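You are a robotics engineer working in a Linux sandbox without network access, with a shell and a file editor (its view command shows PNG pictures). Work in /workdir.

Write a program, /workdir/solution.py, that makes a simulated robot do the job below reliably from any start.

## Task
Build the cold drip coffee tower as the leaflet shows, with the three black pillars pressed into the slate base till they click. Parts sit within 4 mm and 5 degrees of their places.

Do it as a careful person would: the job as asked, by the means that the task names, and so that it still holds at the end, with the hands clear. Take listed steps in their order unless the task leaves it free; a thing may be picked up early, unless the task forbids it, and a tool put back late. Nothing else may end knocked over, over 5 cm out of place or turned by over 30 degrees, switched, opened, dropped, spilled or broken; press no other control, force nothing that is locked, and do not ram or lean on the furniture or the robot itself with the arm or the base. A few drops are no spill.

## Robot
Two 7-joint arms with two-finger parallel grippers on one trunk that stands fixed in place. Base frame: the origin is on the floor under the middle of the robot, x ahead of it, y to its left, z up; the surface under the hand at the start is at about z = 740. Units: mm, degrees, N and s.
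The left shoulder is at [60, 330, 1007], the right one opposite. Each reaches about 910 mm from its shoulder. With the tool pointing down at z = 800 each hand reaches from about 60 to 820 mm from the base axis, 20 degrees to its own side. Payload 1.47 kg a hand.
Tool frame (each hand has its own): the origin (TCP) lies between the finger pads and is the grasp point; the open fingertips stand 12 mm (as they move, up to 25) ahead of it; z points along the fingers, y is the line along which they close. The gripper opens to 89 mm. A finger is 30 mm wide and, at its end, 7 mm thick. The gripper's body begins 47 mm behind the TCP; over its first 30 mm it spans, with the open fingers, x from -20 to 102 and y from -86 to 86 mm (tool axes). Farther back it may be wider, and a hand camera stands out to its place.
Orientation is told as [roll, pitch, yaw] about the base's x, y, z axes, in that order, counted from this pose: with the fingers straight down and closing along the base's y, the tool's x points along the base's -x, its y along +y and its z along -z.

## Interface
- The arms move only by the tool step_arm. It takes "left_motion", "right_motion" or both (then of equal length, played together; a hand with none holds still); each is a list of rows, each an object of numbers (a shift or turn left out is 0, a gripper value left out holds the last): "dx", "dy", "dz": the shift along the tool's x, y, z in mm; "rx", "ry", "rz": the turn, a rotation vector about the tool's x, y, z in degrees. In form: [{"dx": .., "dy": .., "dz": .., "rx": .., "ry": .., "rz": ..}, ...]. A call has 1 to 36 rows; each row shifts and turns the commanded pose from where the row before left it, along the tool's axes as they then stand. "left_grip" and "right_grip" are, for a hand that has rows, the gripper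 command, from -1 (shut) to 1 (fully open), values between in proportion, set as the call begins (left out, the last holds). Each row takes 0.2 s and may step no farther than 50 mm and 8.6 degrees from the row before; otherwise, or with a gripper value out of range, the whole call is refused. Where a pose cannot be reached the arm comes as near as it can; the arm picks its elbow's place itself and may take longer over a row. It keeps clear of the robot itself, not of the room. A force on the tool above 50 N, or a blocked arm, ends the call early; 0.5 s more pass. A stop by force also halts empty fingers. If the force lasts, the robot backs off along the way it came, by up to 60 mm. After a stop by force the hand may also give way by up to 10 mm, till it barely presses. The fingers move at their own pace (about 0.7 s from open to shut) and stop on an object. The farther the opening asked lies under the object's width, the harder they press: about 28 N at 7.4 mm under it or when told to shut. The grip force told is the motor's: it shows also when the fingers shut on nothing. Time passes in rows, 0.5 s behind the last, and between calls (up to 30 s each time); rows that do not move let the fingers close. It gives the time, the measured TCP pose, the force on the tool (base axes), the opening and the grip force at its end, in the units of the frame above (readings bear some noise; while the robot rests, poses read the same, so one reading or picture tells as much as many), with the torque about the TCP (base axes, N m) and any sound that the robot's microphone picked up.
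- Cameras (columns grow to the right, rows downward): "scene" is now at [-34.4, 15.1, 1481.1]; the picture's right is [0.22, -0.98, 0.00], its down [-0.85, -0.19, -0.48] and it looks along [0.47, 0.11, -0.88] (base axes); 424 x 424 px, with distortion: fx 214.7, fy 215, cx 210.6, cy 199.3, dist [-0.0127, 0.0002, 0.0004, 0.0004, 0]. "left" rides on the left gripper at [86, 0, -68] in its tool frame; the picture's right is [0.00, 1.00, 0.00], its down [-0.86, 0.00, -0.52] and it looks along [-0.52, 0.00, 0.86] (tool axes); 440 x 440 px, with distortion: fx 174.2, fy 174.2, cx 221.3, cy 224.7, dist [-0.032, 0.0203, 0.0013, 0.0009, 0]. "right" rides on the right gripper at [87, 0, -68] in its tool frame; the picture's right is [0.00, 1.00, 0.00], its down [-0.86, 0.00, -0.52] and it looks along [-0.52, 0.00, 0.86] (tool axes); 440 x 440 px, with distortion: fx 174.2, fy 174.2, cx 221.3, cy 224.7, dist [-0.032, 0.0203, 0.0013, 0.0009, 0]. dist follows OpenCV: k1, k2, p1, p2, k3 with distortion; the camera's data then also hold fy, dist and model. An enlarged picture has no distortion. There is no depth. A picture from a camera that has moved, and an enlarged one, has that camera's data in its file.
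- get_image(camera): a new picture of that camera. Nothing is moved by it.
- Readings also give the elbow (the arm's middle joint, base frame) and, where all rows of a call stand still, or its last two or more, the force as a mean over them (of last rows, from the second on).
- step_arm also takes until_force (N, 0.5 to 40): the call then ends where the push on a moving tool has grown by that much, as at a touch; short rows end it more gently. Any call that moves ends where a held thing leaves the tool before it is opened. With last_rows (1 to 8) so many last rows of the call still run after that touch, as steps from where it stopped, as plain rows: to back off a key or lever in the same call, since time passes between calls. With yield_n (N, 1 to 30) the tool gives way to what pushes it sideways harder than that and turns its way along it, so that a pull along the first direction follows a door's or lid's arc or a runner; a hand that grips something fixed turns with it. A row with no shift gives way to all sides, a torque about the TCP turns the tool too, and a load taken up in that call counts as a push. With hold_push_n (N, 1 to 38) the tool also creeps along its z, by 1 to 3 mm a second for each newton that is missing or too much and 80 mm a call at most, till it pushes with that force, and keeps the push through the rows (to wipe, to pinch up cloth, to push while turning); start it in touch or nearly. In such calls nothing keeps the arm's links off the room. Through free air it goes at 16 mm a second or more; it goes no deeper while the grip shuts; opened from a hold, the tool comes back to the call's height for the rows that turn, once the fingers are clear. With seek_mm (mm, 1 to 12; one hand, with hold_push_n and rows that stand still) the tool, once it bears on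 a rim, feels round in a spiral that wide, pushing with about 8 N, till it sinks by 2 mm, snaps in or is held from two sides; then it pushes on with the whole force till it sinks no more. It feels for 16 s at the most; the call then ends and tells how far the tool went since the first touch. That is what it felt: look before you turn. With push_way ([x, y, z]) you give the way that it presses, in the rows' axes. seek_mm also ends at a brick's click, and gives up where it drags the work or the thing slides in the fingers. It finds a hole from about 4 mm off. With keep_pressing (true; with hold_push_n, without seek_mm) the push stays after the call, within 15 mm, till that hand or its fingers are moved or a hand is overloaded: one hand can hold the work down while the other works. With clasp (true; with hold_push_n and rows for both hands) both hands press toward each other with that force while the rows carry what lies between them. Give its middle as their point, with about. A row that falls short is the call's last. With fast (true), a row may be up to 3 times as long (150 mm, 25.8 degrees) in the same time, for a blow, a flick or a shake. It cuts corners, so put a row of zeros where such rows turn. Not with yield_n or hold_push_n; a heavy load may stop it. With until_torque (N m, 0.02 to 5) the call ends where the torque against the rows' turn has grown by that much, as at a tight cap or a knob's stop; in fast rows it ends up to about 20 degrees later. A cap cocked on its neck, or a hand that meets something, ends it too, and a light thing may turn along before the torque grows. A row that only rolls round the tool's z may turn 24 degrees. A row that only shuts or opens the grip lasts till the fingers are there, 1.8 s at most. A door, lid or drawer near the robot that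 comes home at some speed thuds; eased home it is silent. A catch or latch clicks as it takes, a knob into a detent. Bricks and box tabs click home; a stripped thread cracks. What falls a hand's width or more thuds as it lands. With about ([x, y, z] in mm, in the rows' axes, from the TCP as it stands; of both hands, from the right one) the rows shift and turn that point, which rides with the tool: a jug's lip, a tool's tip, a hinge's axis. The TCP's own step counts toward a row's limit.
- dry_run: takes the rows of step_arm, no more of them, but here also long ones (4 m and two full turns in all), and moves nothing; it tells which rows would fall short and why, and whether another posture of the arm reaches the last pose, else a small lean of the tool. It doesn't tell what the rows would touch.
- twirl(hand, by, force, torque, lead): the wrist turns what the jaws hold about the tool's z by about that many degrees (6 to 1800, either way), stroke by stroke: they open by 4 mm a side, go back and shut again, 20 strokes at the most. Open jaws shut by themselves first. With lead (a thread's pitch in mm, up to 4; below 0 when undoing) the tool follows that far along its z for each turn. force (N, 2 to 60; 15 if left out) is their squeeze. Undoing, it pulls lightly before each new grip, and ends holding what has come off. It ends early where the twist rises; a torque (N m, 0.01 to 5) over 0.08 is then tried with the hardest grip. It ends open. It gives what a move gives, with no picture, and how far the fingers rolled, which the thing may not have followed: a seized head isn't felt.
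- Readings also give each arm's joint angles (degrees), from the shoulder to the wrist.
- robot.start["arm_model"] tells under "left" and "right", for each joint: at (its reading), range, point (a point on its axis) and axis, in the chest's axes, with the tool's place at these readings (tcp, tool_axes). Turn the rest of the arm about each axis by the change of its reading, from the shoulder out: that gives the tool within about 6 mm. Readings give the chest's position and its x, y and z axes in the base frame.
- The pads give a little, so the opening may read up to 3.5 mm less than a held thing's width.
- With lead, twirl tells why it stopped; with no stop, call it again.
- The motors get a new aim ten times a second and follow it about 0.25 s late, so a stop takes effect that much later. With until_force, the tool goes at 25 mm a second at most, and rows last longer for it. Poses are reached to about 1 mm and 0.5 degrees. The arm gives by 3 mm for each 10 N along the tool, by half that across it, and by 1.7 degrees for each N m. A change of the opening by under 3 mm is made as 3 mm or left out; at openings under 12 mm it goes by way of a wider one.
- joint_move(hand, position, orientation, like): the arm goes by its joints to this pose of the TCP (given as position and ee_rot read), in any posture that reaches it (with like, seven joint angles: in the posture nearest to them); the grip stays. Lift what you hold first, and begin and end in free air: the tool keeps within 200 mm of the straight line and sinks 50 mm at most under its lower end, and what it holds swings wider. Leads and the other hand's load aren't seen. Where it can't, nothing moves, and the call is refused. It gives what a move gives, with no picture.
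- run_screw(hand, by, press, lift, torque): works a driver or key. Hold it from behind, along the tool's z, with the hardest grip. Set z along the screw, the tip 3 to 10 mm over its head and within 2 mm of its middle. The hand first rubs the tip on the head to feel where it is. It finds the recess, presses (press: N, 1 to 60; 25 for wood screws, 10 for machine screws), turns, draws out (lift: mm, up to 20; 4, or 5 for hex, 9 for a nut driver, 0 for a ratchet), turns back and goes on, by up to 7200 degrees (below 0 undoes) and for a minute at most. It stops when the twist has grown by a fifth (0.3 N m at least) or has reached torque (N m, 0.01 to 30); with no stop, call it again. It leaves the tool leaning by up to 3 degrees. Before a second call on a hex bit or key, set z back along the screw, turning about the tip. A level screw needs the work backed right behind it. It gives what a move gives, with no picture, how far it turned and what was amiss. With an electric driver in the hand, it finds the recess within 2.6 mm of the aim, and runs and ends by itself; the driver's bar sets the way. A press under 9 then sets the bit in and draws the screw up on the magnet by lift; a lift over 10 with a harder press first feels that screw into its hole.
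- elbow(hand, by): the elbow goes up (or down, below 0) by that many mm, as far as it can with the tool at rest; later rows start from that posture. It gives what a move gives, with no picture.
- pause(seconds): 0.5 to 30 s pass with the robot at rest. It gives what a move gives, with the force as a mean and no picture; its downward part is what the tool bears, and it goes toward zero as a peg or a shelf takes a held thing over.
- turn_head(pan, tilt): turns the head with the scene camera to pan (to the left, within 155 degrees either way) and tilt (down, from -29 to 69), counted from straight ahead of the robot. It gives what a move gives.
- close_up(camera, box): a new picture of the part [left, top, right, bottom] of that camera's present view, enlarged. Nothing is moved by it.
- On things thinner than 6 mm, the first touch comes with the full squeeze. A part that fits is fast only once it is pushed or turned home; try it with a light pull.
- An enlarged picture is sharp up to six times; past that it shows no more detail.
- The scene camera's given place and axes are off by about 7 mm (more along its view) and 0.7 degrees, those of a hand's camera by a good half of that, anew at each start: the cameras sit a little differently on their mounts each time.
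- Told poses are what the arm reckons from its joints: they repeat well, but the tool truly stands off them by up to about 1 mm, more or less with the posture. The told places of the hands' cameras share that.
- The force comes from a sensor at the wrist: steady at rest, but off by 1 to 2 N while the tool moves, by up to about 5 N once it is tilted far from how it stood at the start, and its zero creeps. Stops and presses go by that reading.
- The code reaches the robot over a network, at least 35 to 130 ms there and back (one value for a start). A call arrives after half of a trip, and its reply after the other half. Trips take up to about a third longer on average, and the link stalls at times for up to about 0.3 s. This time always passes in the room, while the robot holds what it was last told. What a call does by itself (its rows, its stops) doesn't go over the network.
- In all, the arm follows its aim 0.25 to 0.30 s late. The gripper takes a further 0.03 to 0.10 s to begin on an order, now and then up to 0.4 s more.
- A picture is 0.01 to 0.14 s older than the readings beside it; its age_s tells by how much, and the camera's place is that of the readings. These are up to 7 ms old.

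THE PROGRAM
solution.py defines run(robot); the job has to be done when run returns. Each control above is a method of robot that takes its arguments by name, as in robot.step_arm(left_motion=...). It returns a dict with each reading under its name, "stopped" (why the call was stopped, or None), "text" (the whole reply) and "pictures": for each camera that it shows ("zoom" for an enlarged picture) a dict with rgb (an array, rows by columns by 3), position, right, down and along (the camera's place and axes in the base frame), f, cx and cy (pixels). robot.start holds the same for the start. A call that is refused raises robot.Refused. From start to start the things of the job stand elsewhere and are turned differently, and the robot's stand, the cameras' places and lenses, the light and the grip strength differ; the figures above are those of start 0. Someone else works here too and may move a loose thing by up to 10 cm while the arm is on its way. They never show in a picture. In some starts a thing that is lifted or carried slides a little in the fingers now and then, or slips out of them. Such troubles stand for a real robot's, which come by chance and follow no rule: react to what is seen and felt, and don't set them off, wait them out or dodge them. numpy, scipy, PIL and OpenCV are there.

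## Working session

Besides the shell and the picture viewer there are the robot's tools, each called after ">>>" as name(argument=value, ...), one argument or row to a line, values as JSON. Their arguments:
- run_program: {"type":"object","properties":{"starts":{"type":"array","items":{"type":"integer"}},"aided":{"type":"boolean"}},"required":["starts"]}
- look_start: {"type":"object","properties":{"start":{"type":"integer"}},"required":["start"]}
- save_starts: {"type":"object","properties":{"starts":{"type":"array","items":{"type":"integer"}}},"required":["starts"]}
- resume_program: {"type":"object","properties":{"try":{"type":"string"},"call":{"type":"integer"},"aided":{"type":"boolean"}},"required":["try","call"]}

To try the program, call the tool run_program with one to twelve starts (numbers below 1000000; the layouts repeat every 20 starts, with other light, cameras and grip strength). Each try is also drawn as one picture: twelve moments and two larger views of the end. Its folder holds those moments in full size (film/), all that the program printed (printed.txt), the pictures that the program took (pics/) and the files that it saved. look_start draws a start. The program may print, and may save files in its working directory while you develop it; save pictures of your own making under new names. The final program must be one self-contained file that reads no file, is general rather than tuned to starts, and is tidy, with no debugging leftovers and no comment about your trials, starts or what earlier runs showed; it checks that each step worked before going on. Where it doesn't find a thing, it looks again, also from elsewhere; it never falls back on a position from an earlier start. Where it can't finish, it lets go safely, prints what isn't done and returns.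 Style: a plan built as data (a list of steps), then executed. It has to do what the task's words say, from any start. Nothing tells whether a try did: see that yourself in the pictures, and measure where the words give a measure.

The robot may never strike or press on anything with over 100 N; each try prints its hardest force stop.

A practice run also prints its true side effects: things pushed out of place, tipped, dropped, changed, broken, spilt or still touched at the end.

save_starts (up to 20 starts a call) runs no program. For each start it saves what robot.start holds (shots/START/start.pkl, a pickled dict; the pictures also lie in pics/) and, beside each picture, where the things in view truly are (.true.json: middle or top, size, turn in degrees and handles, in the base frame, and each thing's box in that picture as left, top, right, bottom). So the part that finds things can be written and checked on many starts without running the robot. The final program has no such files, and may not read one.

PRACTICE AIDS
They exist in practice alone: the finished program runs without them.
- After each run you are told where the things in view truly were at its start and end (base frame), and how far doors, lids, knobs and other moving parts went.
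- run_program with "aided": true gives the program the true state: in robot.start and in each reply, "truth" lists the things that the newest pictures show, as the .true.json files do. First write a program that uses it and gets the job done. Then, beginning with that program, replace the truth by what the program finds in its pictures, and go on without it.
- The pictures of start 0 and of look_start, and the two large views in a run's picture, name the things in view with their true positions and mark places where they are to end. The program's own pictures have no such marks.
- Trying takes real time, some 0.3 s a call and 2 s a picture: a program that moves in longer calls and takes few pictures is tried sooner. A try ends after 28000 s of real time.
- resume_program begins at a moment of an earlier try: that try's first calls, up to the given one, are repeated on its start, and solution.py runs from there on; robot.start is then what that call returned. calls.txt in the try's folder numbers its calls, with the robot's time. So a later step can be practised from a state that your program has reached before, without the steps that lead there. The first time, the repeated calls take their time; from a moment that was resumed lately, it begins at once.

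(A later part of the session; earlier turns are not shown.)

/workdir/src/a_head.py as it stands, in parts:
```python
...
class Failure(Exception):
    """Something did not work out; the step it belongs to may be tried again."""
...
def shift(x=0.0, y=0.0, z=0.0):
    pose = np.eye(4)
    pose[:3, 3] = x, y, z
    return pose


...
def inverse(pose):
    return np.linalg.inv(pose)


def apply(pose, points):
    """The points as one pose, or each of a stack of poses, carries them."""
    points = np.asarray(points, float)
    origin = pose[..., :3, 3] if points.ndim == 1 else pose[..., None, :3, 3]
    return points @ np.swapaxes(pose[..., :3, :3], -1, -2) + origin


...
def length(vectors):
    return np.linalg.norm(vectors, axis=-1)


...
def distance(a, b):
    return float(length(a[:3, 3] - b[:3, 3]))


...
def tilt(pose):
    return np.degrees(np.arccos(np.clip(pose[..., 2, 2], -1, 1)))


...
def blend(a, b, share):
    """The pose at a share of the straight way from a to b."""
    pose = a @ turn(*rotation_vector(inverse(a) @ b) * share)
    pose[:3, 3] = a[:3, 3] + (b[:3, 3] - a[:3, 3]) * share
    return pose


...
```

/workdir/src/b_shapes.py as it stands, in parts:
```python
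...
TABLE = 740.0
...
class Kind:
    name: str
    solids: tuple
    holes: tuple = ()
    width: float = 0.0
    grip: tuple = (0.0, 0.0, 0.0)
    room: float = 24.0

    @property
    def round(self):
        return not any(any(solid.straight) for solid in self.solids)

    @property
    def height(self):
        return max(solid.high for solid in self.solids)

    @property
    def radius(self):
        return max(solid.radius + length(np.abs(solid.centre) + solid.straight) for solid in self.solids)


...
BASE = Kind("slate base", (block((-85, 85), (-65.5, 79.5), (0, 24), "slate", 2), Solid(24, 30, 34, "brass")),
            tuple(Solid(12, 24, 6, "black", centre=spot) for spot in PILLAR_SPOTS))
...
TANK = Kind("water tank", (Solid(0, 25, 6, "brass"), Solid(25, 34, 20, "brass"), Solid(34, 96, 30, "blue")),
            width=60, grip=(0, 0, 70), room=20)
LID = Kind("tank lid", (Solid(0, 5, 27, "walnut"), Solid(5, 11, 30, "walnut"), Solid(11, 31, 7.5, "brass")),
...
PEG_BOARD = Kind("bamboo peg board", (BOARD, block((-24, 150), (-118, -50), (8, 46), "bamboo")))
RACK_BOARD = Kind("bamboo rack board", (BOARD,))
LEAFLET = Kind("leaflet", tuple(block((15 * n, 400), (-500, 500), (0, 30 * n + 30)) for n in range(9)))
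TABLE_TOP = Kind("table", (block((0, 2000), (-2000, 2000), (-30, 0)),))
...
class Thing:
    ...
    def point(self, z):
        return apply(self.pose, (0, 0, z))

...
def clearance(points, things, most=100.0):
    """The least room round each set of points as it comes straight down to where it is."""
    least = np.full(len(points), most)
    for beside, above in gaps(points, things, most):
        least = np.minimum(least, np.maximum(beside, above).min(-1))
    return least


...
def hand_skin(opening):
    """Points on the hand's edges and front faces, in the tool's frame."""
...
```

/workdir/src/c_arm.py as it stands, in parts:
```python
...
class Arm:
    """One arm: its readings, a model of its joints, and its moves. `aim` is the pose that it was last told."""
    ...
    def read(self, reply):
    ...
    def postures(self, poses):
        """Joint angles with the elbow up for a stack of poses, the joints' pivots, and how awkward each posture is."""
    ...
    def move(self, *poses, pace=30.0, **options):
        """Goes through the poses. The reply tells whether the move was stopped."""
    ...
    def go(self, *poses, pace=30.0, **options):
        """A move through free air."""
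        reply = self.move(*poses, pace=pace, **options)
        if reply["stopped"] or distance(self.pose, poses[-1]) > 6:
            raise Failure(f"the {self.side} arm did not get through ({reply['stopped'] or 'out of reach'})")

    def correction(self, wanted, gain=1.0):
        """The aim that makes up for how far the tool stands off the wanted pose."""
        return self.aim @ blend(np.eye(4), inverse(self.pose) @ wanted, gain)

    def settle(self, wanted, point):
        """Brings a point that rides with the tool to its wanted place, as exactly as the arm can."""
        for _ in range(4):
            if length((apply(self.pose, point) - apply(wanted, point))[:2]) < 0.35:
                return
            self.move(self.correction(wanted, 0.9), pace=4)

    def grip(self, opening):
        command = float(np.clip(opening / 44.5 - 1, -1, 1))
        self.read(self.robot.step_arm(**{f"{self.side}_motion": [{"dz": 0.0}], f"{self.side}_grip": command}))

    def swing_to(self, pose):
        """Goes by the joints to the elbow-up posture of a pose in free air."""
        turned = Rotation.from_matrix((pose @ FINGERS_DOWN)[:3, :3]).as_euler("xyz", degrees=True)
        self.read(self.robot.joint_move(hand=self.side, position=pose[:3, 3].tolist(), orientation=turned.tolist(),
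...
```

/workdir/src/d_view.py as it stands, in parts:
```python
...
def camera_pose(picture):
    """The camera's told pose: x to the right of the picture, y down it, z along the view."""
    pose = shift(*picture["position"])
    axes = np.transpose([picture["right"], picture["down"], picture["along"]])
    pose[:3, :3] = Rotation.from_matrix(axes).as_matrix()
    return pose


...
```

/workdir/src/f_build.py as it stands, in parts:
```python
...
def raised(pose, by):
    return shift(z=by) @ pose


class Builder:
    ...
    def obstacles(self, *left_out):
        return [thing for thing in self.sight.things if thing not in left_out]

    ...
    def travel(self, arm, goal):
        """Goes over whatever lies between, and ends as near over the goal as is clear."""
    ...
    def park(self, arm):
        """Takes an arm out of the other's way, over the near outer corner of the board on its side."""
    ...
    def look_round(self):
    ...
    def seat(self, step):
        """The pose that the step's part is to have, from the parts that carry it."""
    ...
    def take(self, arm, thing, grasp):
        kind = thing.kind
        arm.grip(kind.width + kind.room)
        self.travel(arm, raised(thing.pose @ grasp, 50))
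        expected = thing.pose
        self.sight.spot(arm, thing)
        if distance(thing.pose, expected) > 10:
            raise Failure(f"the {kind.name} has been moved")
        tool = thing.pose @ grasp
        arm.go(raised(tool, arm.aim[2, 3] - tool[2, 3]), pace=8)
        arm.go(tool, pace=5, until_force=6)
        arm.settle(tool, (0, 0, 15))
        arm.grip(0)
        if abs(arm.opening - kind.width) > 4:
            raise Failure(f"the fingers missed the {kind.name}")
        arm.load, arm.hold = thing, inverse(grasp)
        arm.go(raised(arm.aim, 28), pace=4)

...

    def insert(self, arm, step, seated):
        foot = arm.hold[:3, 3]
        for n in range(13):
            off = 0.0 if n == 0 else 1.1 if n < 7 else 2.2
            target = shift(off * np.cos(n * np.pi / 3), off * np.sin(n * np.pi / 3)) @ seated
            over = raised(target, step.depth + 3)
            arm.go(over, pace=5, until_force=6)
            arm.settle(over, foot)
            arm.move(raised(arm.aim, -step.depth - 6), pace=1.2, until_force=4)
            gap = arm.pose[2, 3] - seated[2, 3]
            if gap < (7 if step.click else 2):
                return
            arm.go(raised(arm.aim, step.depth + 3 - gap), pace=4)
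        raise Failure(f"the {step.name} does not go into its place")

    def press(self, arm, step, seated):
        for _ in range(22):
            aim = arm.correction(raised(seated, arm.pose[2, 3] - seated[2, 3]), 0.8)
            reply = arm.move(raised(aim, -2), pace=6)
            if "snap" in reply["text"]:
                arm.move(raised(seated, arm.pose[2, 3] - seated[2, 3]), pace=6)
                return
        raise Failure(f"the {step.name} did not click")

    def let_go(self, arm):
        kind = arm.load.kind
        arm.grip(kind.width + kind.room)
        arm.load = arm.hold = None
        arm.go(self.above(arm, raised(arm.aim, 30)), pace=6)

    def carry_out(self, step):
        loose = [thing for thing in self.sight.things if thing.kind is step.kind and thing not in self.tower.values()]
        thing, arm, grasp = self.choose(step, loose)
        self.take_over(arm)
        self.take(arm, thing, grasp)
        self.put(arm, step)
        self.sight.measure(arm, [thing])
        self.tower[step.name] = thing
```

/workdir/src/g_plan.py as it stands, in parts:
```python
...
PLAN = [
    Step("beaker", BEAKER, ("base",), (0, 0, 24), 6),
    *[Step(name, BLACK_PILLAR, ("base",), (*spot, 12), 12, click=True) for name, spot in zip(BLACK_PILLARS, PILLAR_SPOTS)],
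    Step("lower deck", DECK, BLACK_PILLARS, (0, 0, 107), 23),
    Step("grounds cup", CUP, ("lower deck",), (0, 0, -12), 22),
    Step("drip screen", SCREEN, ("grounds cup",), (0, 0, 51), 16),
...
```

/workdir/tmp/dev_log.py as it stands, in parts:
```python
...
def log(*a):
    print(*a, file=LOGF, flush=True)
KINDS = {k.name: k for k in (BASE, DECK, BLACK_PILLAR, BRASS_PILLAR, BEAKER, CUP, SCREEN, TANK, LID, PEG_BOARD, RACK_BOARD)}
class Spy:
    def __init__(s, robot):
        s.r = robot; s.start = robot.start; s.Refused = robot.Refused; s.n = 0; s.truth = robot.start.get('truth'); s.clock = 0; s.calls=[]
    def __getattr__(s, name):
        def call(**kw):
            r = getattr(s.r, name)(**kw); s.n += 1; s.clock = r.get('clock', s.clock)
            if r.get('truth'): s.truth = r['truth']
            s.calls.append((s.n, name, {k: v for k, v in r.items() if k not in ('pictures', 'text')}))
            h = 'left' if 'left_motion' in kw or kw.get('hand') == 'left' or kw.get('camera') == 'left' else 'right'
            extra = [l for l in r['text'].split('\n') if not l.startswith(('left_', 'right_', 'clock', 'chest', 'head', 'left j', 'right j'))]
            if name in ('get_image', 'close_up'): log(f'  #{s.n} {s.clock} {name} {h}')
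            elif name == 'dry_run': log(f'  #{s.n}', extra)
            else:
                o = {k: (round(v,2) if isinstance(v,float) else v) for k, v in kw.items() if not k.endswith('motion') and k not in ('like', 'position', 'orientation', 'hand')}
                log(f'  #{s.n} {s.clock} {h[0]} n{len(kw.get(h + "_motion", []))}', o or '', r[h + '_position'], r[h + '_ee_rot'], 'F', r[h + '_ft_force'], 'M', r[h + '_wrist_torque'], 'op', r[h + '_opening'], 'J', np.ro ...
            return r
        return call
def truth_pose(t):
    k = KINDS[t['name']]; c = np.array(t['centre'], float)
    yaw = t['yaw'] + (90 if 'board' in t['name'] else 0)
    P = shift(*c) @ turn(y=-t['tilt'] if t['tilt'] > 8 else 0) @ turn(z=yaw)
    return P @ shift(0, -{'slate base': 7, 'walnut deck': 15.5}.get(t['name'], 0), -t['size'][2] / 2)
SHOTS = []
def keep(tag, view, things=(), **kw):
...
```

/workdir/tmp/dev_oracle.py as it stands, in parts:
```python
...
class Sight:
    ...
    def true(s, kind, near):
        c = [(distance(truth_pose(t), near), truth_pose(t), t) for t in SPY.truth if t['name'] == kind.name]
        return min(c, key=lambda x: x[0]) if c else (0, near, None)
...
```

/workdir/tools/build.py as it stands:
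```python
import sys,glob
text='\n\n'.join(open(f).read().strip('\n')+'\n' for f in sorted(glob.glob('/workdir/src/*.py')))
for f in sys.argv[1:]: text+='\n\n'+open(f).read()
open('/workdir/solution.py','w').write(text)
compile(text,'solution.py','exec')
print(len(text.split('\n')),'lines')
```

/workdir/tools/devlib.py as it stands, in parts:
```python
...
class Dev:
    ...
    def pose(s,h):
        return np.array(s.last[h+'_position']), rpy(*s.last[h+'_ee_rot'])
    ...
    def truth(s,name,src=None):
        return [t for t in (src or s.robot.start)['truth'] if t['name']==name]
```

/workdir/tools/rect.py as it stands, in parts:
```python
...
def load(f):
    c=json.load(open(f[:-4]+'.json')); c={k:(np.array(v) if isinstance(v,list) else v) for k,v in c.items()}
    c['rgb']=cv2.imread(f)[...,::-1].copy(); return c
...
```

```bash
cd /workdir
python3 - <<'E'
import re
p='/workdir/src/c_arm.py'; s=open(p).read()
a=s.index('    def settle('); b=s.index('    def grip(')
s=s[:a]+'''    def settle(self, wanted, point):
        """Brings a point that rides with the tool over its wanted place, as nearly as the arm's coarse steps allow."""
        for _ in range(3):
            error = (apply(wanted, point) - apply(self.pose, point))[:2]
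            if length(error) < 0.6:
                return
            self.move(shift(*0.8 * error) @ self.aim, pace=4)

    def feel(self):
        """The force and the torque on the tool at rest."""
        self.read(self.robot.pause(seconds=1))
        return np.array([self.force, 1000 * self.torque])

'''+s[b:]
open(p,'w').write(s)
p='/workdir/src/f_build.py'; s=open(p).read()
a=s.index('    def insert('); b=s.index('    def let_go(')
s=s[:a]+'''    def insert(self, arm, step, seated):
        """Lowers the load into its seat. Each touch on a rim narrows down where the seat can be."""
        foot = apply(arm.hold, (0, 0, arm.load.kind.foot))
        offsets = np.array(list(product(np.linspace(-5, 5, 41), repeat=2)))
        belief = np.exp(-(length(offsets) / 1.6) ** 2 / 2)
        fitting = length(offsets[:, None] - offsets) < 0.9
        for _ in range(14):
            over = shift(*offsets[(fitting @ belief).argmax()], step.depth + 3) @ seated
            arm.go(over, pace=5, until_force=6)
            arm.settle(over, foot)
            free = arm.feel()
            if self.lower(arm, step, seated):
                return
            force, torque = arm.feel() - free
            touched = (apply(arm.pose, foot) - apply(seated, foot))[:2]
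            lever = arm.pose[:3, :3] @ foot
            bearing_point = np.cross((0, 0, 1), torque - np.cross(lever, force))[:2] / max(force[2], 1)
            log('   rim: gap', round(arm.pose[2, 3] - seated[2, 3], 1), 'at', touched.round(1), 'F', force.round(1), 'p', bearing_point.round())
            belief *= np.where(length(offsets - touched) < 0.9, 0.15, 1)
            arm.go(raised(arm.aim, over[2, 3] - arm.aim[2, 3]), pace=4)
        raise Failure(f"the {step.name} does not go into its place")

    def lower(self, arm, step, seated):
        """Goes down till the load bears, and leans on it. Tells whether it has gone in."""
        def gap():
            return arm.pose[2, 3] - seated[2, 3]

        enough = step.depth - 2.5 if step.click else 1.6
        while True:
            arm.move(raised(arm.aim, -gap() - 3), pace=1.2, until_force=3.5)
            touch = gap()
            if touch < enough:
                return True
            arm.move(raised(arm.aim, -3), pace=1.5)
            if gap() < enough:
                return True
            if gap() > touch - 1.5:
                return False

    def press(self, arm, step, seated):
        """Presses the load down till it clicks; the arm bends under the force, so it is kept upright by feedback."""
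        def level_with_tool():
            return raised(seated, arm.pose[2, 3] - seated[2, 3])

        seated = shift(*(apply(arm.pose, arm.hold[:3, 3]) - apply(seated, arm.hold[:3, 3]))[:2] * 0.7) @ seated
        for _ in range(22):
            if "snap" in arm.move(raised(arm.correction(level_with_tool(), 0.7), -2), pace=6)["text"]:
                arm.move(raised(arm.correction(level_with_tool(), 0.7), -1.5), pace=6)
                arm.move(raised(level_with_tool(), -1), pace=6)
                return
        raise Failure(f"the {step.name} did not click")

'''+s[b:]
s=s.replace("        arm.settle(tool, (0, 0, 15))\n        arm.grip(0)\n","        arm.settle(tool, (0, 0, 15))\n        hold = inverse(arm.pose) @ tool\n        arm.grip(0)\n")
s=s.replace("arm.load, arm.hold = thing, inverse(grasp)","arm.load, arm.hold = thing, shift(hold[0, 3], 0, hold[2, 3]) @ inverse(grasp)")
s=s.replace("        arm.grip(kind.width + kind.room)\n        self.travel(arm, raised","        if abs(arm.opening - kind.width - kind.room) > 2:\n            arm.grip(kind.width + kind.room)\n        self.travel(arm, raised")
open(p,'w').write(s)
p='/workdir/src/b_shapes.py'; s=open(p).read()
s=s.replace("    room: float = 24.0\n","    room: float = 24.0\n    foot: float = 0.0\n").replace("width=60, grip=(0, 0, 70), room=20)","width=60, grip=(0, 0, 70), room=20, foot=25)")
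open(p,'w').write(s)
E
python3 tools/build.py tmp/dev_log.py tmp/dev_oracle.py
```

```text
854 lines
```

>>> run_program(
  starts=[0],
  aided=true,
)

```text
start 0: the program ran to its end; ended at 550 s after 318 calls; force stops 0; side effects: none; picture: runs/011_start0/film.png
truly, at the start (base frame, mm): slate base middle [494.0, 193.0, 755.0], turned 179.0 degrees; brass pillar middle [411.0, -10.0, 797.0], turned -90.0 degrees; brass pillar middle [521.0, -10.0, 797.0], turned -90.0 degrees; brass pillar middle [631.0, -10.0, 797.0], turned -90.0 degrees; walnut deck middle [439.0, 465.0, 765.0], turned -90.0 degrees; walnut deck middle [603.0, 465.0, 765.0], turned -90.0 degrees; glass beaker middle [657.0, -69.0, 782.0], turned -94.0 degrees; grounds cup middle [533.0, -189.0, 797.0], turned -90.0 degrees; drip screen middle [495.0, -115.0, 761.0], turned 71.0 degrees; water tank middle [400.0, -211.0, 796.0], turned 150.0 degrees; tank lid middle [400.0, -74.0, 763.0], turned -11.0 degrees; black pillar middle [411.0, 330.0, 815.0], turned -90.0 degrees; black pillar middle [521.0, 330.0, 815.0], turned -90.0 degrees; black pillar middle [631.0, 330.0, 815.0], turned -90.0 degrees; bamboo peg board middle [521.0, -105.0, 763.0], turned -90.0 degrees; bamboo rack board middle [521.0, 425.0, 751.0], turned -90.0 degrees
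truly, at the end (base frame, mm): slate base middle [494.0, 193.0, 755.0], turned 179.0 degrees; brass pillar middle [494.0, 145.0, 919.0], turned 69.0 degrees; brass pillar middle [557.0, 222.0, 919.0], turned 160.0 degrees; brass pillar middle [431.0, 223.0, 919.0], turned -130.0 degrees; walnut deck middle [494.0, 185.0, 864.0], turned 179.0 degrees; walnut deck middle [494.0, 186.0, 959.0], turned 180.0 degrees; glass beaker middle [495.0, 201.0, 798.0], turned -10.0 degrees; grounds cup middle [495.0, 200.0, 881.0], turned -171.0 degrees; drip screen middle [495.0, 201.0, 910.0], turned -150.0 degrees; water tank middle [494.0, 202.0, 978.0], turned -69.0 degrees; tank lid middle [495.0, 202.0, 1035.0], turned 110.0 degrees; black pillar middle [494.0, 144.0, 817.0], turned 109.0 degrees; black pillar middle [556.0, 222.0, 817.0], turned -120.0 degrees; black pillar middle [432.0, 223.0, 817.0], turned 179.0 degrees; bamboo peg board middle [521.0, -105.0, 763.0], turned -90.0 degrees; bamboo rack board middle [521.0, 425.0, 751.0], turned -90.0 degrees
calls 318 clock 550.3 cpu 37 pics 66
```

```bash
cd /workdir; cat > tools/brief.sh <<'E'
#!/bin/bash
grep -v "^  #\|^PARK\|^PUT\|^LET_GO\|^INSERT" $1/log.txt | cut -c1-${2:-170}
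E
chmod +x tools/brief.sh; tools/brief.sh runs/011_start0
```

```text
CALIBRATE right
CALIBRATE left
CARRY_OUT beaker
TAKE right glass beaker 
   truth glass beaker moved [0. 0. 0.] ([657.0, -69.0, 782.0], -94.0, 0, [748.0, 816.0])
   truth slate base moved [0. 0. 0.] ([494.0, 193.0, 755.0], 179.0, 0, [740.0, 770.0])
   load glass beaker off [-0.   0.3  0.5] in tool [ 0.3 -0.2 -0.4] 0
   truth glass beaker moved [ 0.5  0.7 -0.1] ([495.0, 201.0, 798.0], -10.0, 0, [764.0, 832.0])
CARRY_OUT first black pillar
TAKE left black pillar 
   truth black pillar moved [0. 0. 0.] ([521.0, 330.0, 815.0], -90.0, 0, [750.0, 880.0])
   truth slate base moved [0. 0. 0.] ([494.0, 193.0, 755.0], 179.0, 0, [740.0, 770.0])
   load black pillar off [-0.3 -0.1 -0.3] in tool [-0.3 -0.1  0.3] 0
PRESS left first black pillar 
   truth black pillar moved [ 0.1  0.3 -0.5] ([557.0, 222.0, 817.0], -120.0, 0, [752.0, 882.0])
CARRY_OUT second black pillar
TAKE left black pillar 
   truth black pillar moved [0. 0. 0.] ([631.0, 330.0, 815.0], -90.0, 0, [750.0, 880.0])
   truth slate base moved [0. 0. 0.] ([494.0, 193.0, 755.0], 179.0, 0, [740.0, 770.0])
   load black pillar off [ 0.3  0.3 -0.2] in tool [ 0.1 -0.4  0.2] 0
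PRESS left second black pillar 
   truth black pillar moved [-0.4  0.4  0.1] ([433.0, 223.0, 817.0], 180.0, 0, [752.0, 882.0])
CARRY_OUT third black pillar
TAKE left black pillar 
   truth black pillar moved [0. 0. 0.] ([411.0, 330.0, 815.0], -90.0, 0, [750.0, 880.0])
   truth slate base moved [0. 0. 0.] ([494.0, 193.0, 755.0], 179.0, 0, [740.0, 770.0])
   load black pillar off [ 0.1  0.9 -0.1] in tool [0.9 0.1 0.1] 0
PRESS left third black pillar 
   truth black pillar moved [0.2 0.8 0.2] ([494.0, 144.0, 817.0], 109.0, 0, [752.0, 882.0])
CARRY_OUT lower deck
TAKE left walnut deck 
   truth walnut deck moved [0. 0. 0.] ([439.0, 465.0, 765.0], -90.0, 0, [760.0, 770.0])
   truth black pillar moved [-0.9  0.3 -0.5] ([556.0, 222.0, 817.0], -120.0, 0, [752.0, 882.0])
   truth black pillar moved [-1.4  0.4  0.1] ([432.0, 223.0, 817.0], 180.0, 0, [752.0, 882.0])
   truth black pillar moved [0.2 0.8 0.2] ([494.0, 144.0, 817.0], 109.0, 0, [752.0, 882.0])
   load walnut deck off [-0.7  0.6  0.2] in tool [-0.7 -0.6 -0.2] 1
   truth walnut deck moved [-0.3 -0.6 -0.4] ([494.0, 184.0, 864.0], 179.0, 0, [859.0, 869.0])
CARRY_OUT grounds cup
TAKE right grounds cup 
   truth grounds cup moved [0. 0. 0.] ([533.0, -189.0, 797.0], -90.0, 0, [764.0, 831.0])
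   truth walnut deck moved [0. 0. 0.] ([494.0, 184.0, 864.0], 179.0, 0, [859.0, 869.0])
   load grounds cup off [ 0.1 -0.1  0.5] in tool [ 0.1  0.1 -0.5] 0
   truth grounds cup moved [ 0.  -0.5  1. ] ([495.0, 200.0, 881.0], -170.0, 0, [847.0, 914.0])
CARRY_OUT drip screen
TAKE right drip screen 
   truth drip screen moved [0. 0. 0.] ([495.0, -115.0, 761.0], 71.0, 0, [748.0, 774.0])
   truth grounds cup moved [ 0.  -0.5  1. ] ([495.0, 200.0, 881.0], -170.0, 0, [847.0, 914.0])
   load drip screen off [ 0.3 -0.   0.5] in tool [ 0.3  0.2 -0.5] 0
   truth drip screen moved [-0.4 -0.4 -0. ] ([495.0, 201.0, 910.0], -150.0, 0, [897.0, 923.0])
CARRY_OUT first brass pillar
TAKE right brass pillar 
   truth brass pillar moved [0. 0. 0.] ([521.0, -10.0, 797.0], -90.0, 0, [748.0, 847.0])
   truth black pillar moved [-0.9  0.3 -0.5] ([556.0, 222.0, 817.0], -120.0, 0, [752.0, 882.0])
   load brass pillar off [-0.7  0.1  0.3] in tool [-0.3 -0.6 -0.5] 0
   truth brass pillar moved [-0.2 -0.2  1.1] ([557.0, 222.0, 919.0], 160.0, 0, [869.0, 968.0])
CARRY_OUT second brass pillar
TAKE right brass pillar 
   truth brass pillar moved [0. 0. 0.] ([631.0, -10.0, 797.0], -90.0, 0, [748.0, 847.0])
   truth black pillar moved [0. 0. 0.] ([432.0, 223.0, 817.0], 180.0, 0, [752.0, 882.0])
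   load brass pillar off [-0.9  0.5  0.2] in tool [-0.8 -0.7 -0.4] 0
   truth brass pillar moved [-1.1 -0.4  1.2] ([431.0, 223.0, 919.0], -130.0, 0, [869.0, 968.0])
CARRY_OUT third brass pillar
TAKE right brass pillar 
   truth brass pillar moved [0. 0. 0.] ([411.0, -10.0, 797.0], -90.0, 0, [748.0, 847.0])
   truth black pillar moved [0.2 0.8 0.2] ([494.0, 144.0, 817.0], 109.0, 0, [752.0, 882.0])
   load brass pillar off [0.5 0.6 0.8] in tool [ 0.8  0.4 -0.7] 0
   truth brass pillar moved [-0.   0.4  1.1] ([494.0, 145.0, 919.0], 70.0, 0, [869.0, 968.0])
CARRY_OUT upper deck
TAKE left walnut deck 
   truth walnut deck moved [0. 0. 0.] ([603.0, 465.0, 765.0], -90.0, 0, [760.0, 770.0])
   truth brass pillar moved [-0.2 -0.2  1.1] ([557.0, 222.0, 919.0], 160.0, 0, [869.0, 968.0])
   truth brass pillar moved [0. 0. 0.] ([431.0, 223.0, 919.0], -130.0, 0, [869.0, 968.0])
   truth brass pillar moved [-0.   0.4  1.1] ([494.0, 145.0, 919.0], 70.0, 0, [869.0, 968.0])
   load walnut deck off [ 0.4 -0.   0.5] in tool [ 0.4  0.  -0.5] 1
   truth walnut deck moved [ 0.   0.4 -0.4] ([494.0, 186.0, 959.0], 180.0, 0, [954.0, 964.0])
CARRY_OUT water tank
TAKE right water tank 
   truth water tank moved [0. 0. 0.] ([400.0, -211.0, 796.0], 150.0, 0, [748.0, 844.0])
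   truth walnut deck moved [0. 0. 0.] ([494.0, 186.0, 959.0], 180.0, 0, [954.0, 964.0])
   load water tank off [ 0.5  0.6 -0. ] in tool [0.7 0.  0.3] 1
   truth water tank moved [-0.1  0.7 -0.3] ([494.0, 202.0, 978.0], -69.0, 0, [930.0, 1026.0])
CARRY_OUT lid
TAKE right tank lid 
   truth tank lid moved [0. 0. 0.] ([400.0, -74.0, 763.0], -11.0, 0, [748.0, 779.0])
   truth water tank moved [-0.1  0.7 -0.3] ([494.0, 202.0, 978.0], -69.0, 0, [930.0, 1026.0])
   load tank lid off [-0.7  0.4  1. ] in tool [ 0.2 -0.8 -1. ] 1
   truth tank lid moved [0.5 0.1 0.6] ([495.0, 202.0, 1035.0], 110.0, 0, [1019.0, 1050.0])
```

View /workdir/runs/011_start0/film.png

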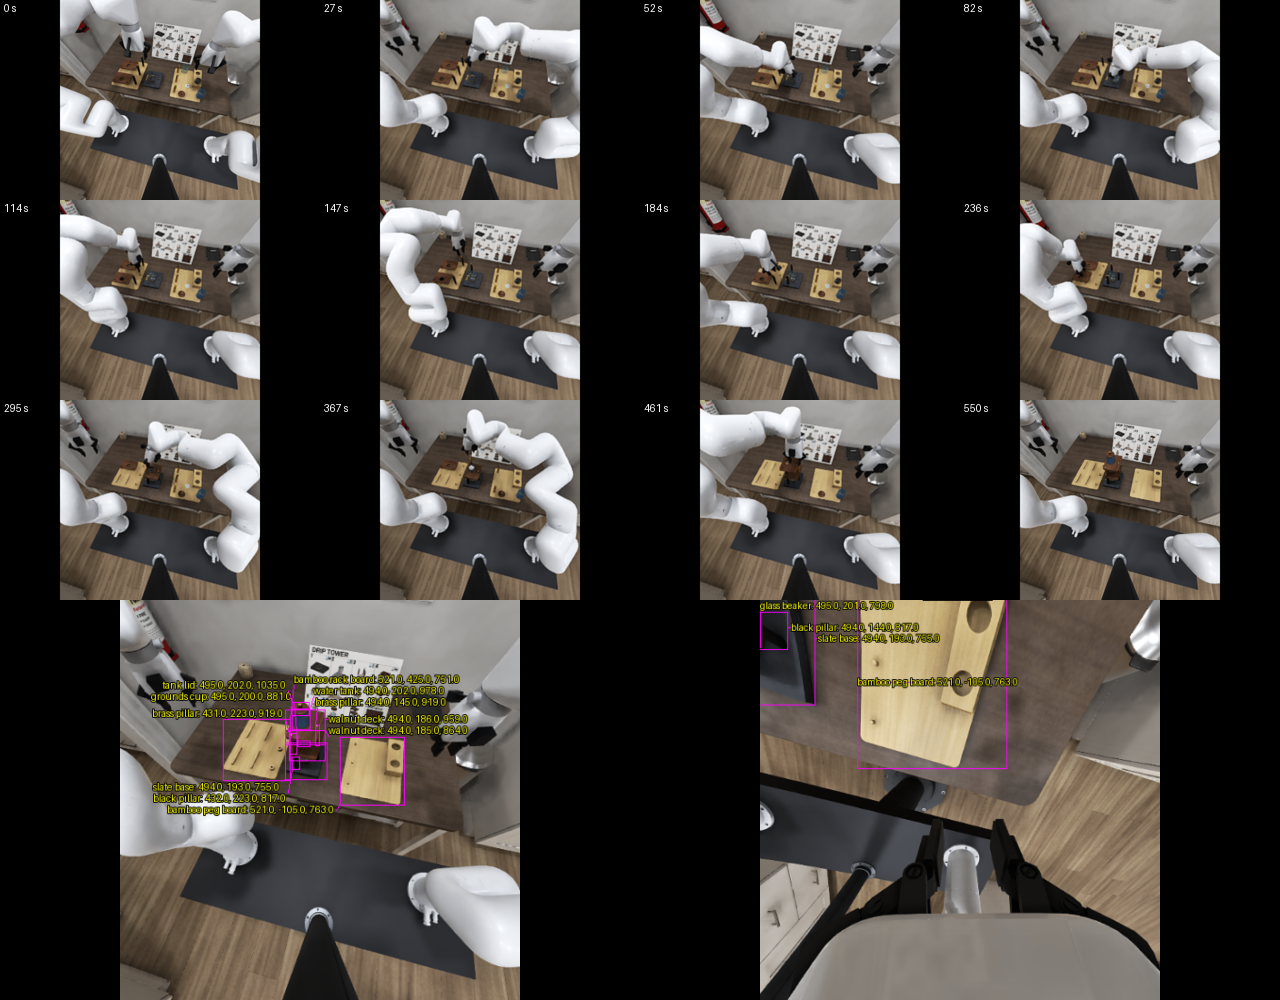

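```bash
cd /workdir && ls -l --time-style=full-iso runs/011_start0/pics | awk 'NR%8==0{print $7,$9}' | cut -c1-8,19- | tr '\n' ' '; ls -l --time-style=full-iso runs/011_start0 | cut -c30-; for s in 1 2 6 7 9 13 16 17; do ls -l --time-style=full-iso runs/008_start$s/data.pkl runs/008_start$s/solution.py| awk '{printf "%s ", substr($7,1,8)}'; echo; done
```

```text
00:00:00 006_left.json 00:00:00 018_zoom.json 00:00:00 031_zoom.json 00:00:00 041_zoom.json 00:00:00 061_zoom.json 00:00:00 083_zoom.json 00:00:00 117_zoom.json 00:00:00 146_zoom.json 00:00:00 177_zoom.json 00:00:00 201_zoom.json 00:00:00 223_zoom.json 00:00:00 243_zoom.json 00:00:00 264_zoom.json 00:00:00 284_zoom.json 00:00:00 308_zoom.json 00:00:00 331_zoom.json 00:00:00 351_zoom.json 
6483 1970-01-01 00:00:00.000000000 +0000 calls.txt
1959 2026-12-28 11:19:38.906191529 +0000 data.pkl
4096 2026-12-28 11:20:07.706192906 +0000 film
6958 1970-01-01 00:00:00.000000000 +0000 film.png
7412 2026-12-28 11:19:38.878191528 +0000 log.txt
4096 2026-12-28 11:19:29.240417686 +0000 pics
  37 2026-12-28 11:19:38.906191529 +0000 printed.txt
9438 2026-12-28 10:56:53.045172100 +0000 solution.py
10:17:34 10:17:06 
10:17:14 10:16:46 
10:17:15 10:16:45 
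10:17:11 10:16:44 
10:17:33 10:17:06 
10:17:16 10:16:45 
10:17:33 10:17:06 
10:17:32 10:17:03 
```

```bash
cd /workdir
cat > tools/mock.py <<'E'
"""Offline check of the planner: ideal robot, truth as sight."""
import sys,glob,pickle,json,os,time
os.environ['OMP_NUM_THREADS']='1'
for f in sorted(glob.glob('/workdir/src/*.py')): exec(open(f).read())
src=open('/workdir/tmp/dev_log.py').read()
exec(src[src.index('KINDS ='):src.index('class Spy')]); exec(src[src.index('def truth_pose'):src.index('SHOTS = []')])
log=lambda *a:None
class Mock:
    def __init__(s,n):
        s.start=pickle.load(open(f'/workdir/shots/{n}/start.pkl','rb'))
        s.truth=[t for f in sorted(glob.glob(f'/workdir/shots/{n}/pics/*.true.json')) for t in json.load(open(f))['things']]
        if not any('rack' in t['name'] for t in s.truth):
            c=[t for t in s.truth if 'peg' in t['name']][0]['centre']; s.truth.append(dict(name='bamboo rack board',centre=[c[0],c[1]+530,751],size=[250,320,22],yaw=-90,tilt=0))
class Cam:
    def __init__(s,robot,arm): s.mount=inverse(arm.pose)@camera_pose(robot.start['pictures'][arm.side])
    def close(s,p): return None
    def wide(s): return None
class Sight:
    def __init__(s,robot,arms):
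        s.cameras={a:Cam(robot,a) for a in arms}; s.things=[Thing(TABLE_TOP,shift(z=TABLE))]
        for t in robot.truth:
            if t['name'] in KINDS:
                P=truth_pose(t)
                if not any(x.kind.name==t['name'] and distance(x.pose,P)<30 for x in s.things): s.things.append(Thing(KINDS[t['name']],P))
        one=lambda k:[t for t in s.things if t.kind is k][0]
        s.boards=dict(left=one(RACK_BOARD),right=one(PEG_BOARD)); s.base=one(BASE)
        c=(s.boards['left'].point(0)+s.boards['right'].point(0))/2
        s.things.append(Thing(LEAFLET,shift(c[0]+175,c[1],TABLE)))
    def __getattr__(s,n): return lambda *a,**k: True
ST={}
def move(s,*poses,pace=30.,**o):
    rows=s.rows(poses,pace); ST['t']+=len(rows)*.2+.8
    way=np.array([blend(a,b,k) for a,b in zip([s.aim,*poses],poses) for k in (.5,1)])
    q,p,strain=s.postures(way)
    ST['stretch']=max(ST['stretch'],length(p[:,5]-s.shoulder).max()); ST['j6']=min(ST['j6'],q[:,5].min()); ST['j7']=max(ST['j7'],abs(q[:,6]).max()); ST['j5']=max(ST['j5'],abs(q[:,4]).max())
    if np.isinf(strain).any(): ST['bad'].append((ST['step'],s.side,way[np.isinf(strain)][0][:3,3].round().tolist(),q[np.isinf(strain)][0].round().tolist()))
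    s.aim=s.pose=poses[-1]; s.joints=q[-1]
    return dict(stopped=None,text='snap')
Arm.move=move
def grip(s,o): s.opening=o or ST['w']; ST['t']+=1.2
Arm.grip=grip
Arm.swing_to=lambda s,p:(setattr(s,'aim',p),setattr(s,'pose',p))
Arm.feel=lambda s:np.zeros((2,3))
Builder.lower=lambda s,arm,step,seated:(arm.move(seated,pace=1.2),True)[1]
Builder.press=lambda s,*a:None
_take=Builder.take
def take(s,arm,thing,grasp):
    ST['w']=thing.kind.width
    room=clearance(apply((thing.pose@grasp)[None],hand_skin(round(thing.kind.width+thing.kind.room))),[t for t in s.obstacles(thing) if t.kind is not TABLE_TOP and (t.kind.name[:6]!='bamboo' or thing.kind.height>40)])[0]
    ST['out'].append(f"{thing.kind.name.split()[-1][:4]}:{arm.side[0]}{180-tilt(grasp):.0f}/{room:.0f}"); _take(s,arm,thing,grasp)
Builder.take=take
for n in map(int,sys.argv[1:]):
    ST.update(t=0,stretch=0,j6=180,j7=0,j5=0,bad=[],out=[],step='look'); t0=time.time()
    b=Builder(Mock(n))
    try:
        b.look_round()
        for step in PLAN: ST['step']=step.name; b.carry_out(step)
        for a in b.arms: b.park(a)
    except Failure as e: print('   FAIL',e)
    print(n,' '.join(ST['out']),*[f"{k}={ST[k]:.0f}" for k in ('t','stretch','j5','j6','j7')],f'cpu{time.time()-t0:.0f}',ST['bad'][:2],flush=True)
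E
(python3 tools/mock.py 0 1 2 3 4 5 6 7 8 9 > tmp/m1.txt 2>&1 & python3 tools/mock.py 10 11 12 13 14 15 16 17 18 19 > tmp/m2.txt 2>&1; wait); cat tmp/m1.txt tmp/m2.txt
```

```text
0 beak:r12/13 pill:l0/38 pill:l0/39 pill:l0/27 deck:l0/28 cup:r12/22 scre:r12/21 pill:r22/31 pill:r12/34 pill:r12/39 deck:l0/12 tank:r22/44 lid:r22/73 t=421 stretch=610 j5=27 j6=31 j7=165 cpu33 []
1 beak:r12/27 pill:l0/42 pill:l0/42 pill:l0/48 deck:l0/28 cup:r22/20 scre:r22/39 pill:r22/31 pill:r32/49 pill:r12/34 deck:l0/12 tank:r32/28 lid:r32/100 t=419 stretch=614 j5=41 j6=31 j7=159 cpu34 []
2 beak:r22/13 pill:l0/42 pill:l0/53 pill:l12/39 deck:l0/28 cup:r22/20 scre:r22/26 pill:r12/43 pill:r32/34 pill:r32/43 deck:l12/12 tank:r32/37 lid:r32/100 t=417 stretch=620 j5=41 j6=26 j7=161 cpu33 []
3 beak:r12/22 pill:l0/26 pill:l0/53 pill:l0/22 deck:l0/20 cup:r12/22 scre:r12/21 pill:r12/26 pill:r22/33 pill:r12/36 deck:l0/100 tank:r12/30 lid:r22/100 t=419 stretch=609 j5=29 j6=34 j7=168 cpu37 []
4 beak:r0/21 pill:l0/32 pill:l0/40 pill:l0/53 deck:l0/28 cup:r0/25 scre:r0/22 pill:r0/30 pill:r0/44 pill:r0/53 deck:l0/12 tank:r0/24 lid:r12/100 t=424 stretch=573 j5=14 j6=30 j7=158 cpu34 []
5 beak:r12/21 pill:l0/42 pill:l0/42 pill:l0/53 deck:l0/28 cup:r12/22 scre:r12/60 pill:r0/50 pill:r22/31 pill:r22/36 deck:l0/12 tank:r22/23 lid:r22/74 t=437 stretch=597 j5=26 j6=31 j7=165 cpu39 []
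6 beak:r12/23 pill:l0/32 pill:l0/32 pill:l12/32 deck:l0/28 cup:r12/22 scre:r12/47 pill:r32/22 pill:r12/32 pill:r12/34 deck:l0/13 tank:r22/36 lid:r32/100 t=415 stretch=618 j5=37 j6=33 j7=164 cpu38 []
7 beak:r12/20 pill:l0/42 pill:l0/48 pill:l0/53 deck:l0/28 cup:r12/22 scre:r22/14 pill:r22/23 pill:r22/49 pill:r12/28 deck:l0/5 tank:r22/22 lid:r22/100 t=437 stretch=610 j5=28 j6=32 j7=170 cpu41 []
8 beak:r0/20 pill:l0/41 pill:l0/47 pill:l0/53 deck:l0/20 cup:r0/25 scre:r0/20 pill:r0/31 pill:r0/25 pill:r12/46 deck:l0/92 tank:r12/27 lid:r12/100 t=424 stretch=592 j5=16 j6=30 j7=159 cpu34 []
9 beak:r0/5 pill:l0/36 pill:l0/38 pill:l0/53 deck:l0/17 cup:r0/25 scre:r0/18 pill:r0/30 pill:r0/33 pill:r0/28 deck:l0/100 tank:r0/33 lid:r0/100 t=433 stretch=601 j5=7 j6=30 j7=161 cpu32 []
10 beak:r12/18 pill:l0/41 pill:l0/53 pill:l12/31 deck:l0/28 cup:r12/22 scre:r12/19 pill:r0/31 pill:r22/40 pill:r22/38 deck:l0/12 tank:r22/34 lid:r22/100 t=420 stretch=607 j5=28 j6=36 j7=166 cpu33 []
11 beak:r0/19 pill:l0/41 pill:l0/41 pill:l0/53 deck:l0/28 cup:r0/25 scre:r0/19 pill:r0/23 pill:r12/34 pill:r12/50 deck:l0/12 tank:r12/26 lid:r12/100 t=427 stretch=599 j5=15 j6=30 j7=159 cpu34 []
12 beak:r0/19 pill:l0/34 pill:l0/42 pill:l0/53 deck:l0/28 cup:r0/25 scre:r0/18 pill:r0/30 pill:r12/33 pill:r0/25 deck:l0/7 tank:r12/30 lid:r12/97 t=444 stretch=618 j5=16 j6=31 j7=162 cpu34 []
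13 beak:r12/23 pill:l0/42 pill:l0/25 pill:l0/27 deck:l0/28 cup:r12/22 scre:r12/23 pill:r22/29 pill:r12/25 pill:r22/33 deck:l0/12 tank:r22/33 lid:r32/37 t=419 stretch=625 j5=38 j6=34 j7=167 cpu35 []
14 beak:r0/5 pill:l0/32 pill:l0/37 pill:l0/20 deck:l0/15 cup:r0/25 scre:r0/21 pill:r0/30 pill:r0/27 pill:r0/22 deck:l0/100 tank:r0/27 lid:r12/100 t=429 stretch=591 j5=15 j6=30 j7=160 cpu34 []
15 beak:r12/16 pill:l0/22 pill:l0/47 pill:l0/53 deck:l0/28 cup:r22/20 scre:r22/15 pill:r32/22 pill:r22/26 pill:r12/24 deck:l0/12 tank:r32/28 lid:r32/100 t=416 stretch=613 j5=42 j6=34 j7=158 cpu41 []
16 beak:r0/23 pill:l0/47 pill:l0/46 pill:l0/21 deck:l0/28 cup:r12/22 scre:r12/27 pill:r12/35 pill:r22/49 pill:r0/28 deck:l0/14 tank:r12/66 lid:r22/100 t=424 stretch=611 j5=28 j6=33 j7=165 cpu40 []
17 beak:r12/12 pill:l0/28 pill:l0/47 pill:l0/40 deck:l0/20 cup:r0/25 scre:r0/37 pill:r0/32 pill:r0/27 pill:r0/36 deck:l0/100 tank:r0/23 lid:r0/100 t=463 stretch=604 j5=16 j6=28 j7=164 cpu39 []
18 beak:r12/21 pill:l0/42 pill:l0/21 pill:l0/53 deck:l0/28 cup:r22/20 scre:r22/42 pill:r12/34 pill:r32/49 pill:r32/49 deck:l0/12 tank:r22/23 lid:r32/100 t=424 stretch=614 j5=41 j6=28 j7=161 cpu35 []
19 beak:r0/14 pill:l0/38 pill:l0/38 pill:l0/52 deck:l0/28 cup:r0/25 scre:r0/33 pill:r12/33 pill:r0/30 pill:r12/40 deck:l0/12 tank:r12/38 lid:r12/100 t=436 stretch=629 j5=17 j6=33 j7=172 cpu34 []
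```

```bash
cd /workdir && cat > tools/shots.py <<'E'
"""python3 tools/shots.py RUN COLS SIZE idx... : montage of kept shots"""
import sys,pickle,cv2,numpy as np
d=pickle.load(open(f'/workdir/runs/{sys.argv[1]}/data.pkl','rb'))['shots']; cols,S=int(sys.argv[2]),int(sys.argv[3])
idx=[i for a in sys.argv[4:] for i in (range(*map(int,a.split(':'))) if ':' in a else [int(a)])]
ims=[]
for i in idx:
    if i>=len(d): continue
    im=cv2.resize(d[i]['pic']['rgb'],(S,S),interpolation=cv2.INTER_AREA); cv2.putText(im,f"{i} {d[i]['tag']} f{d[i]['pic']['f']:.0f}",(2,12),0,0.45,(0,255,0),1); ims.append(im)
while len(ims)%cols: ims.append(ims[0]*0)
cv2.imwrite('/workdir/tmp/m.png',np.vstack([np.hstack(ims[i:i+cols]) for i in range(0,len(ims),cols)])[...,::-1])
E
python3 tools/shots.py 011_start0 6 300 0:30; cp tmp/m.png tmp/m2.png; python3 tools/shots.py 011_start0 6 300 30:66
```

```text
(no output)
```

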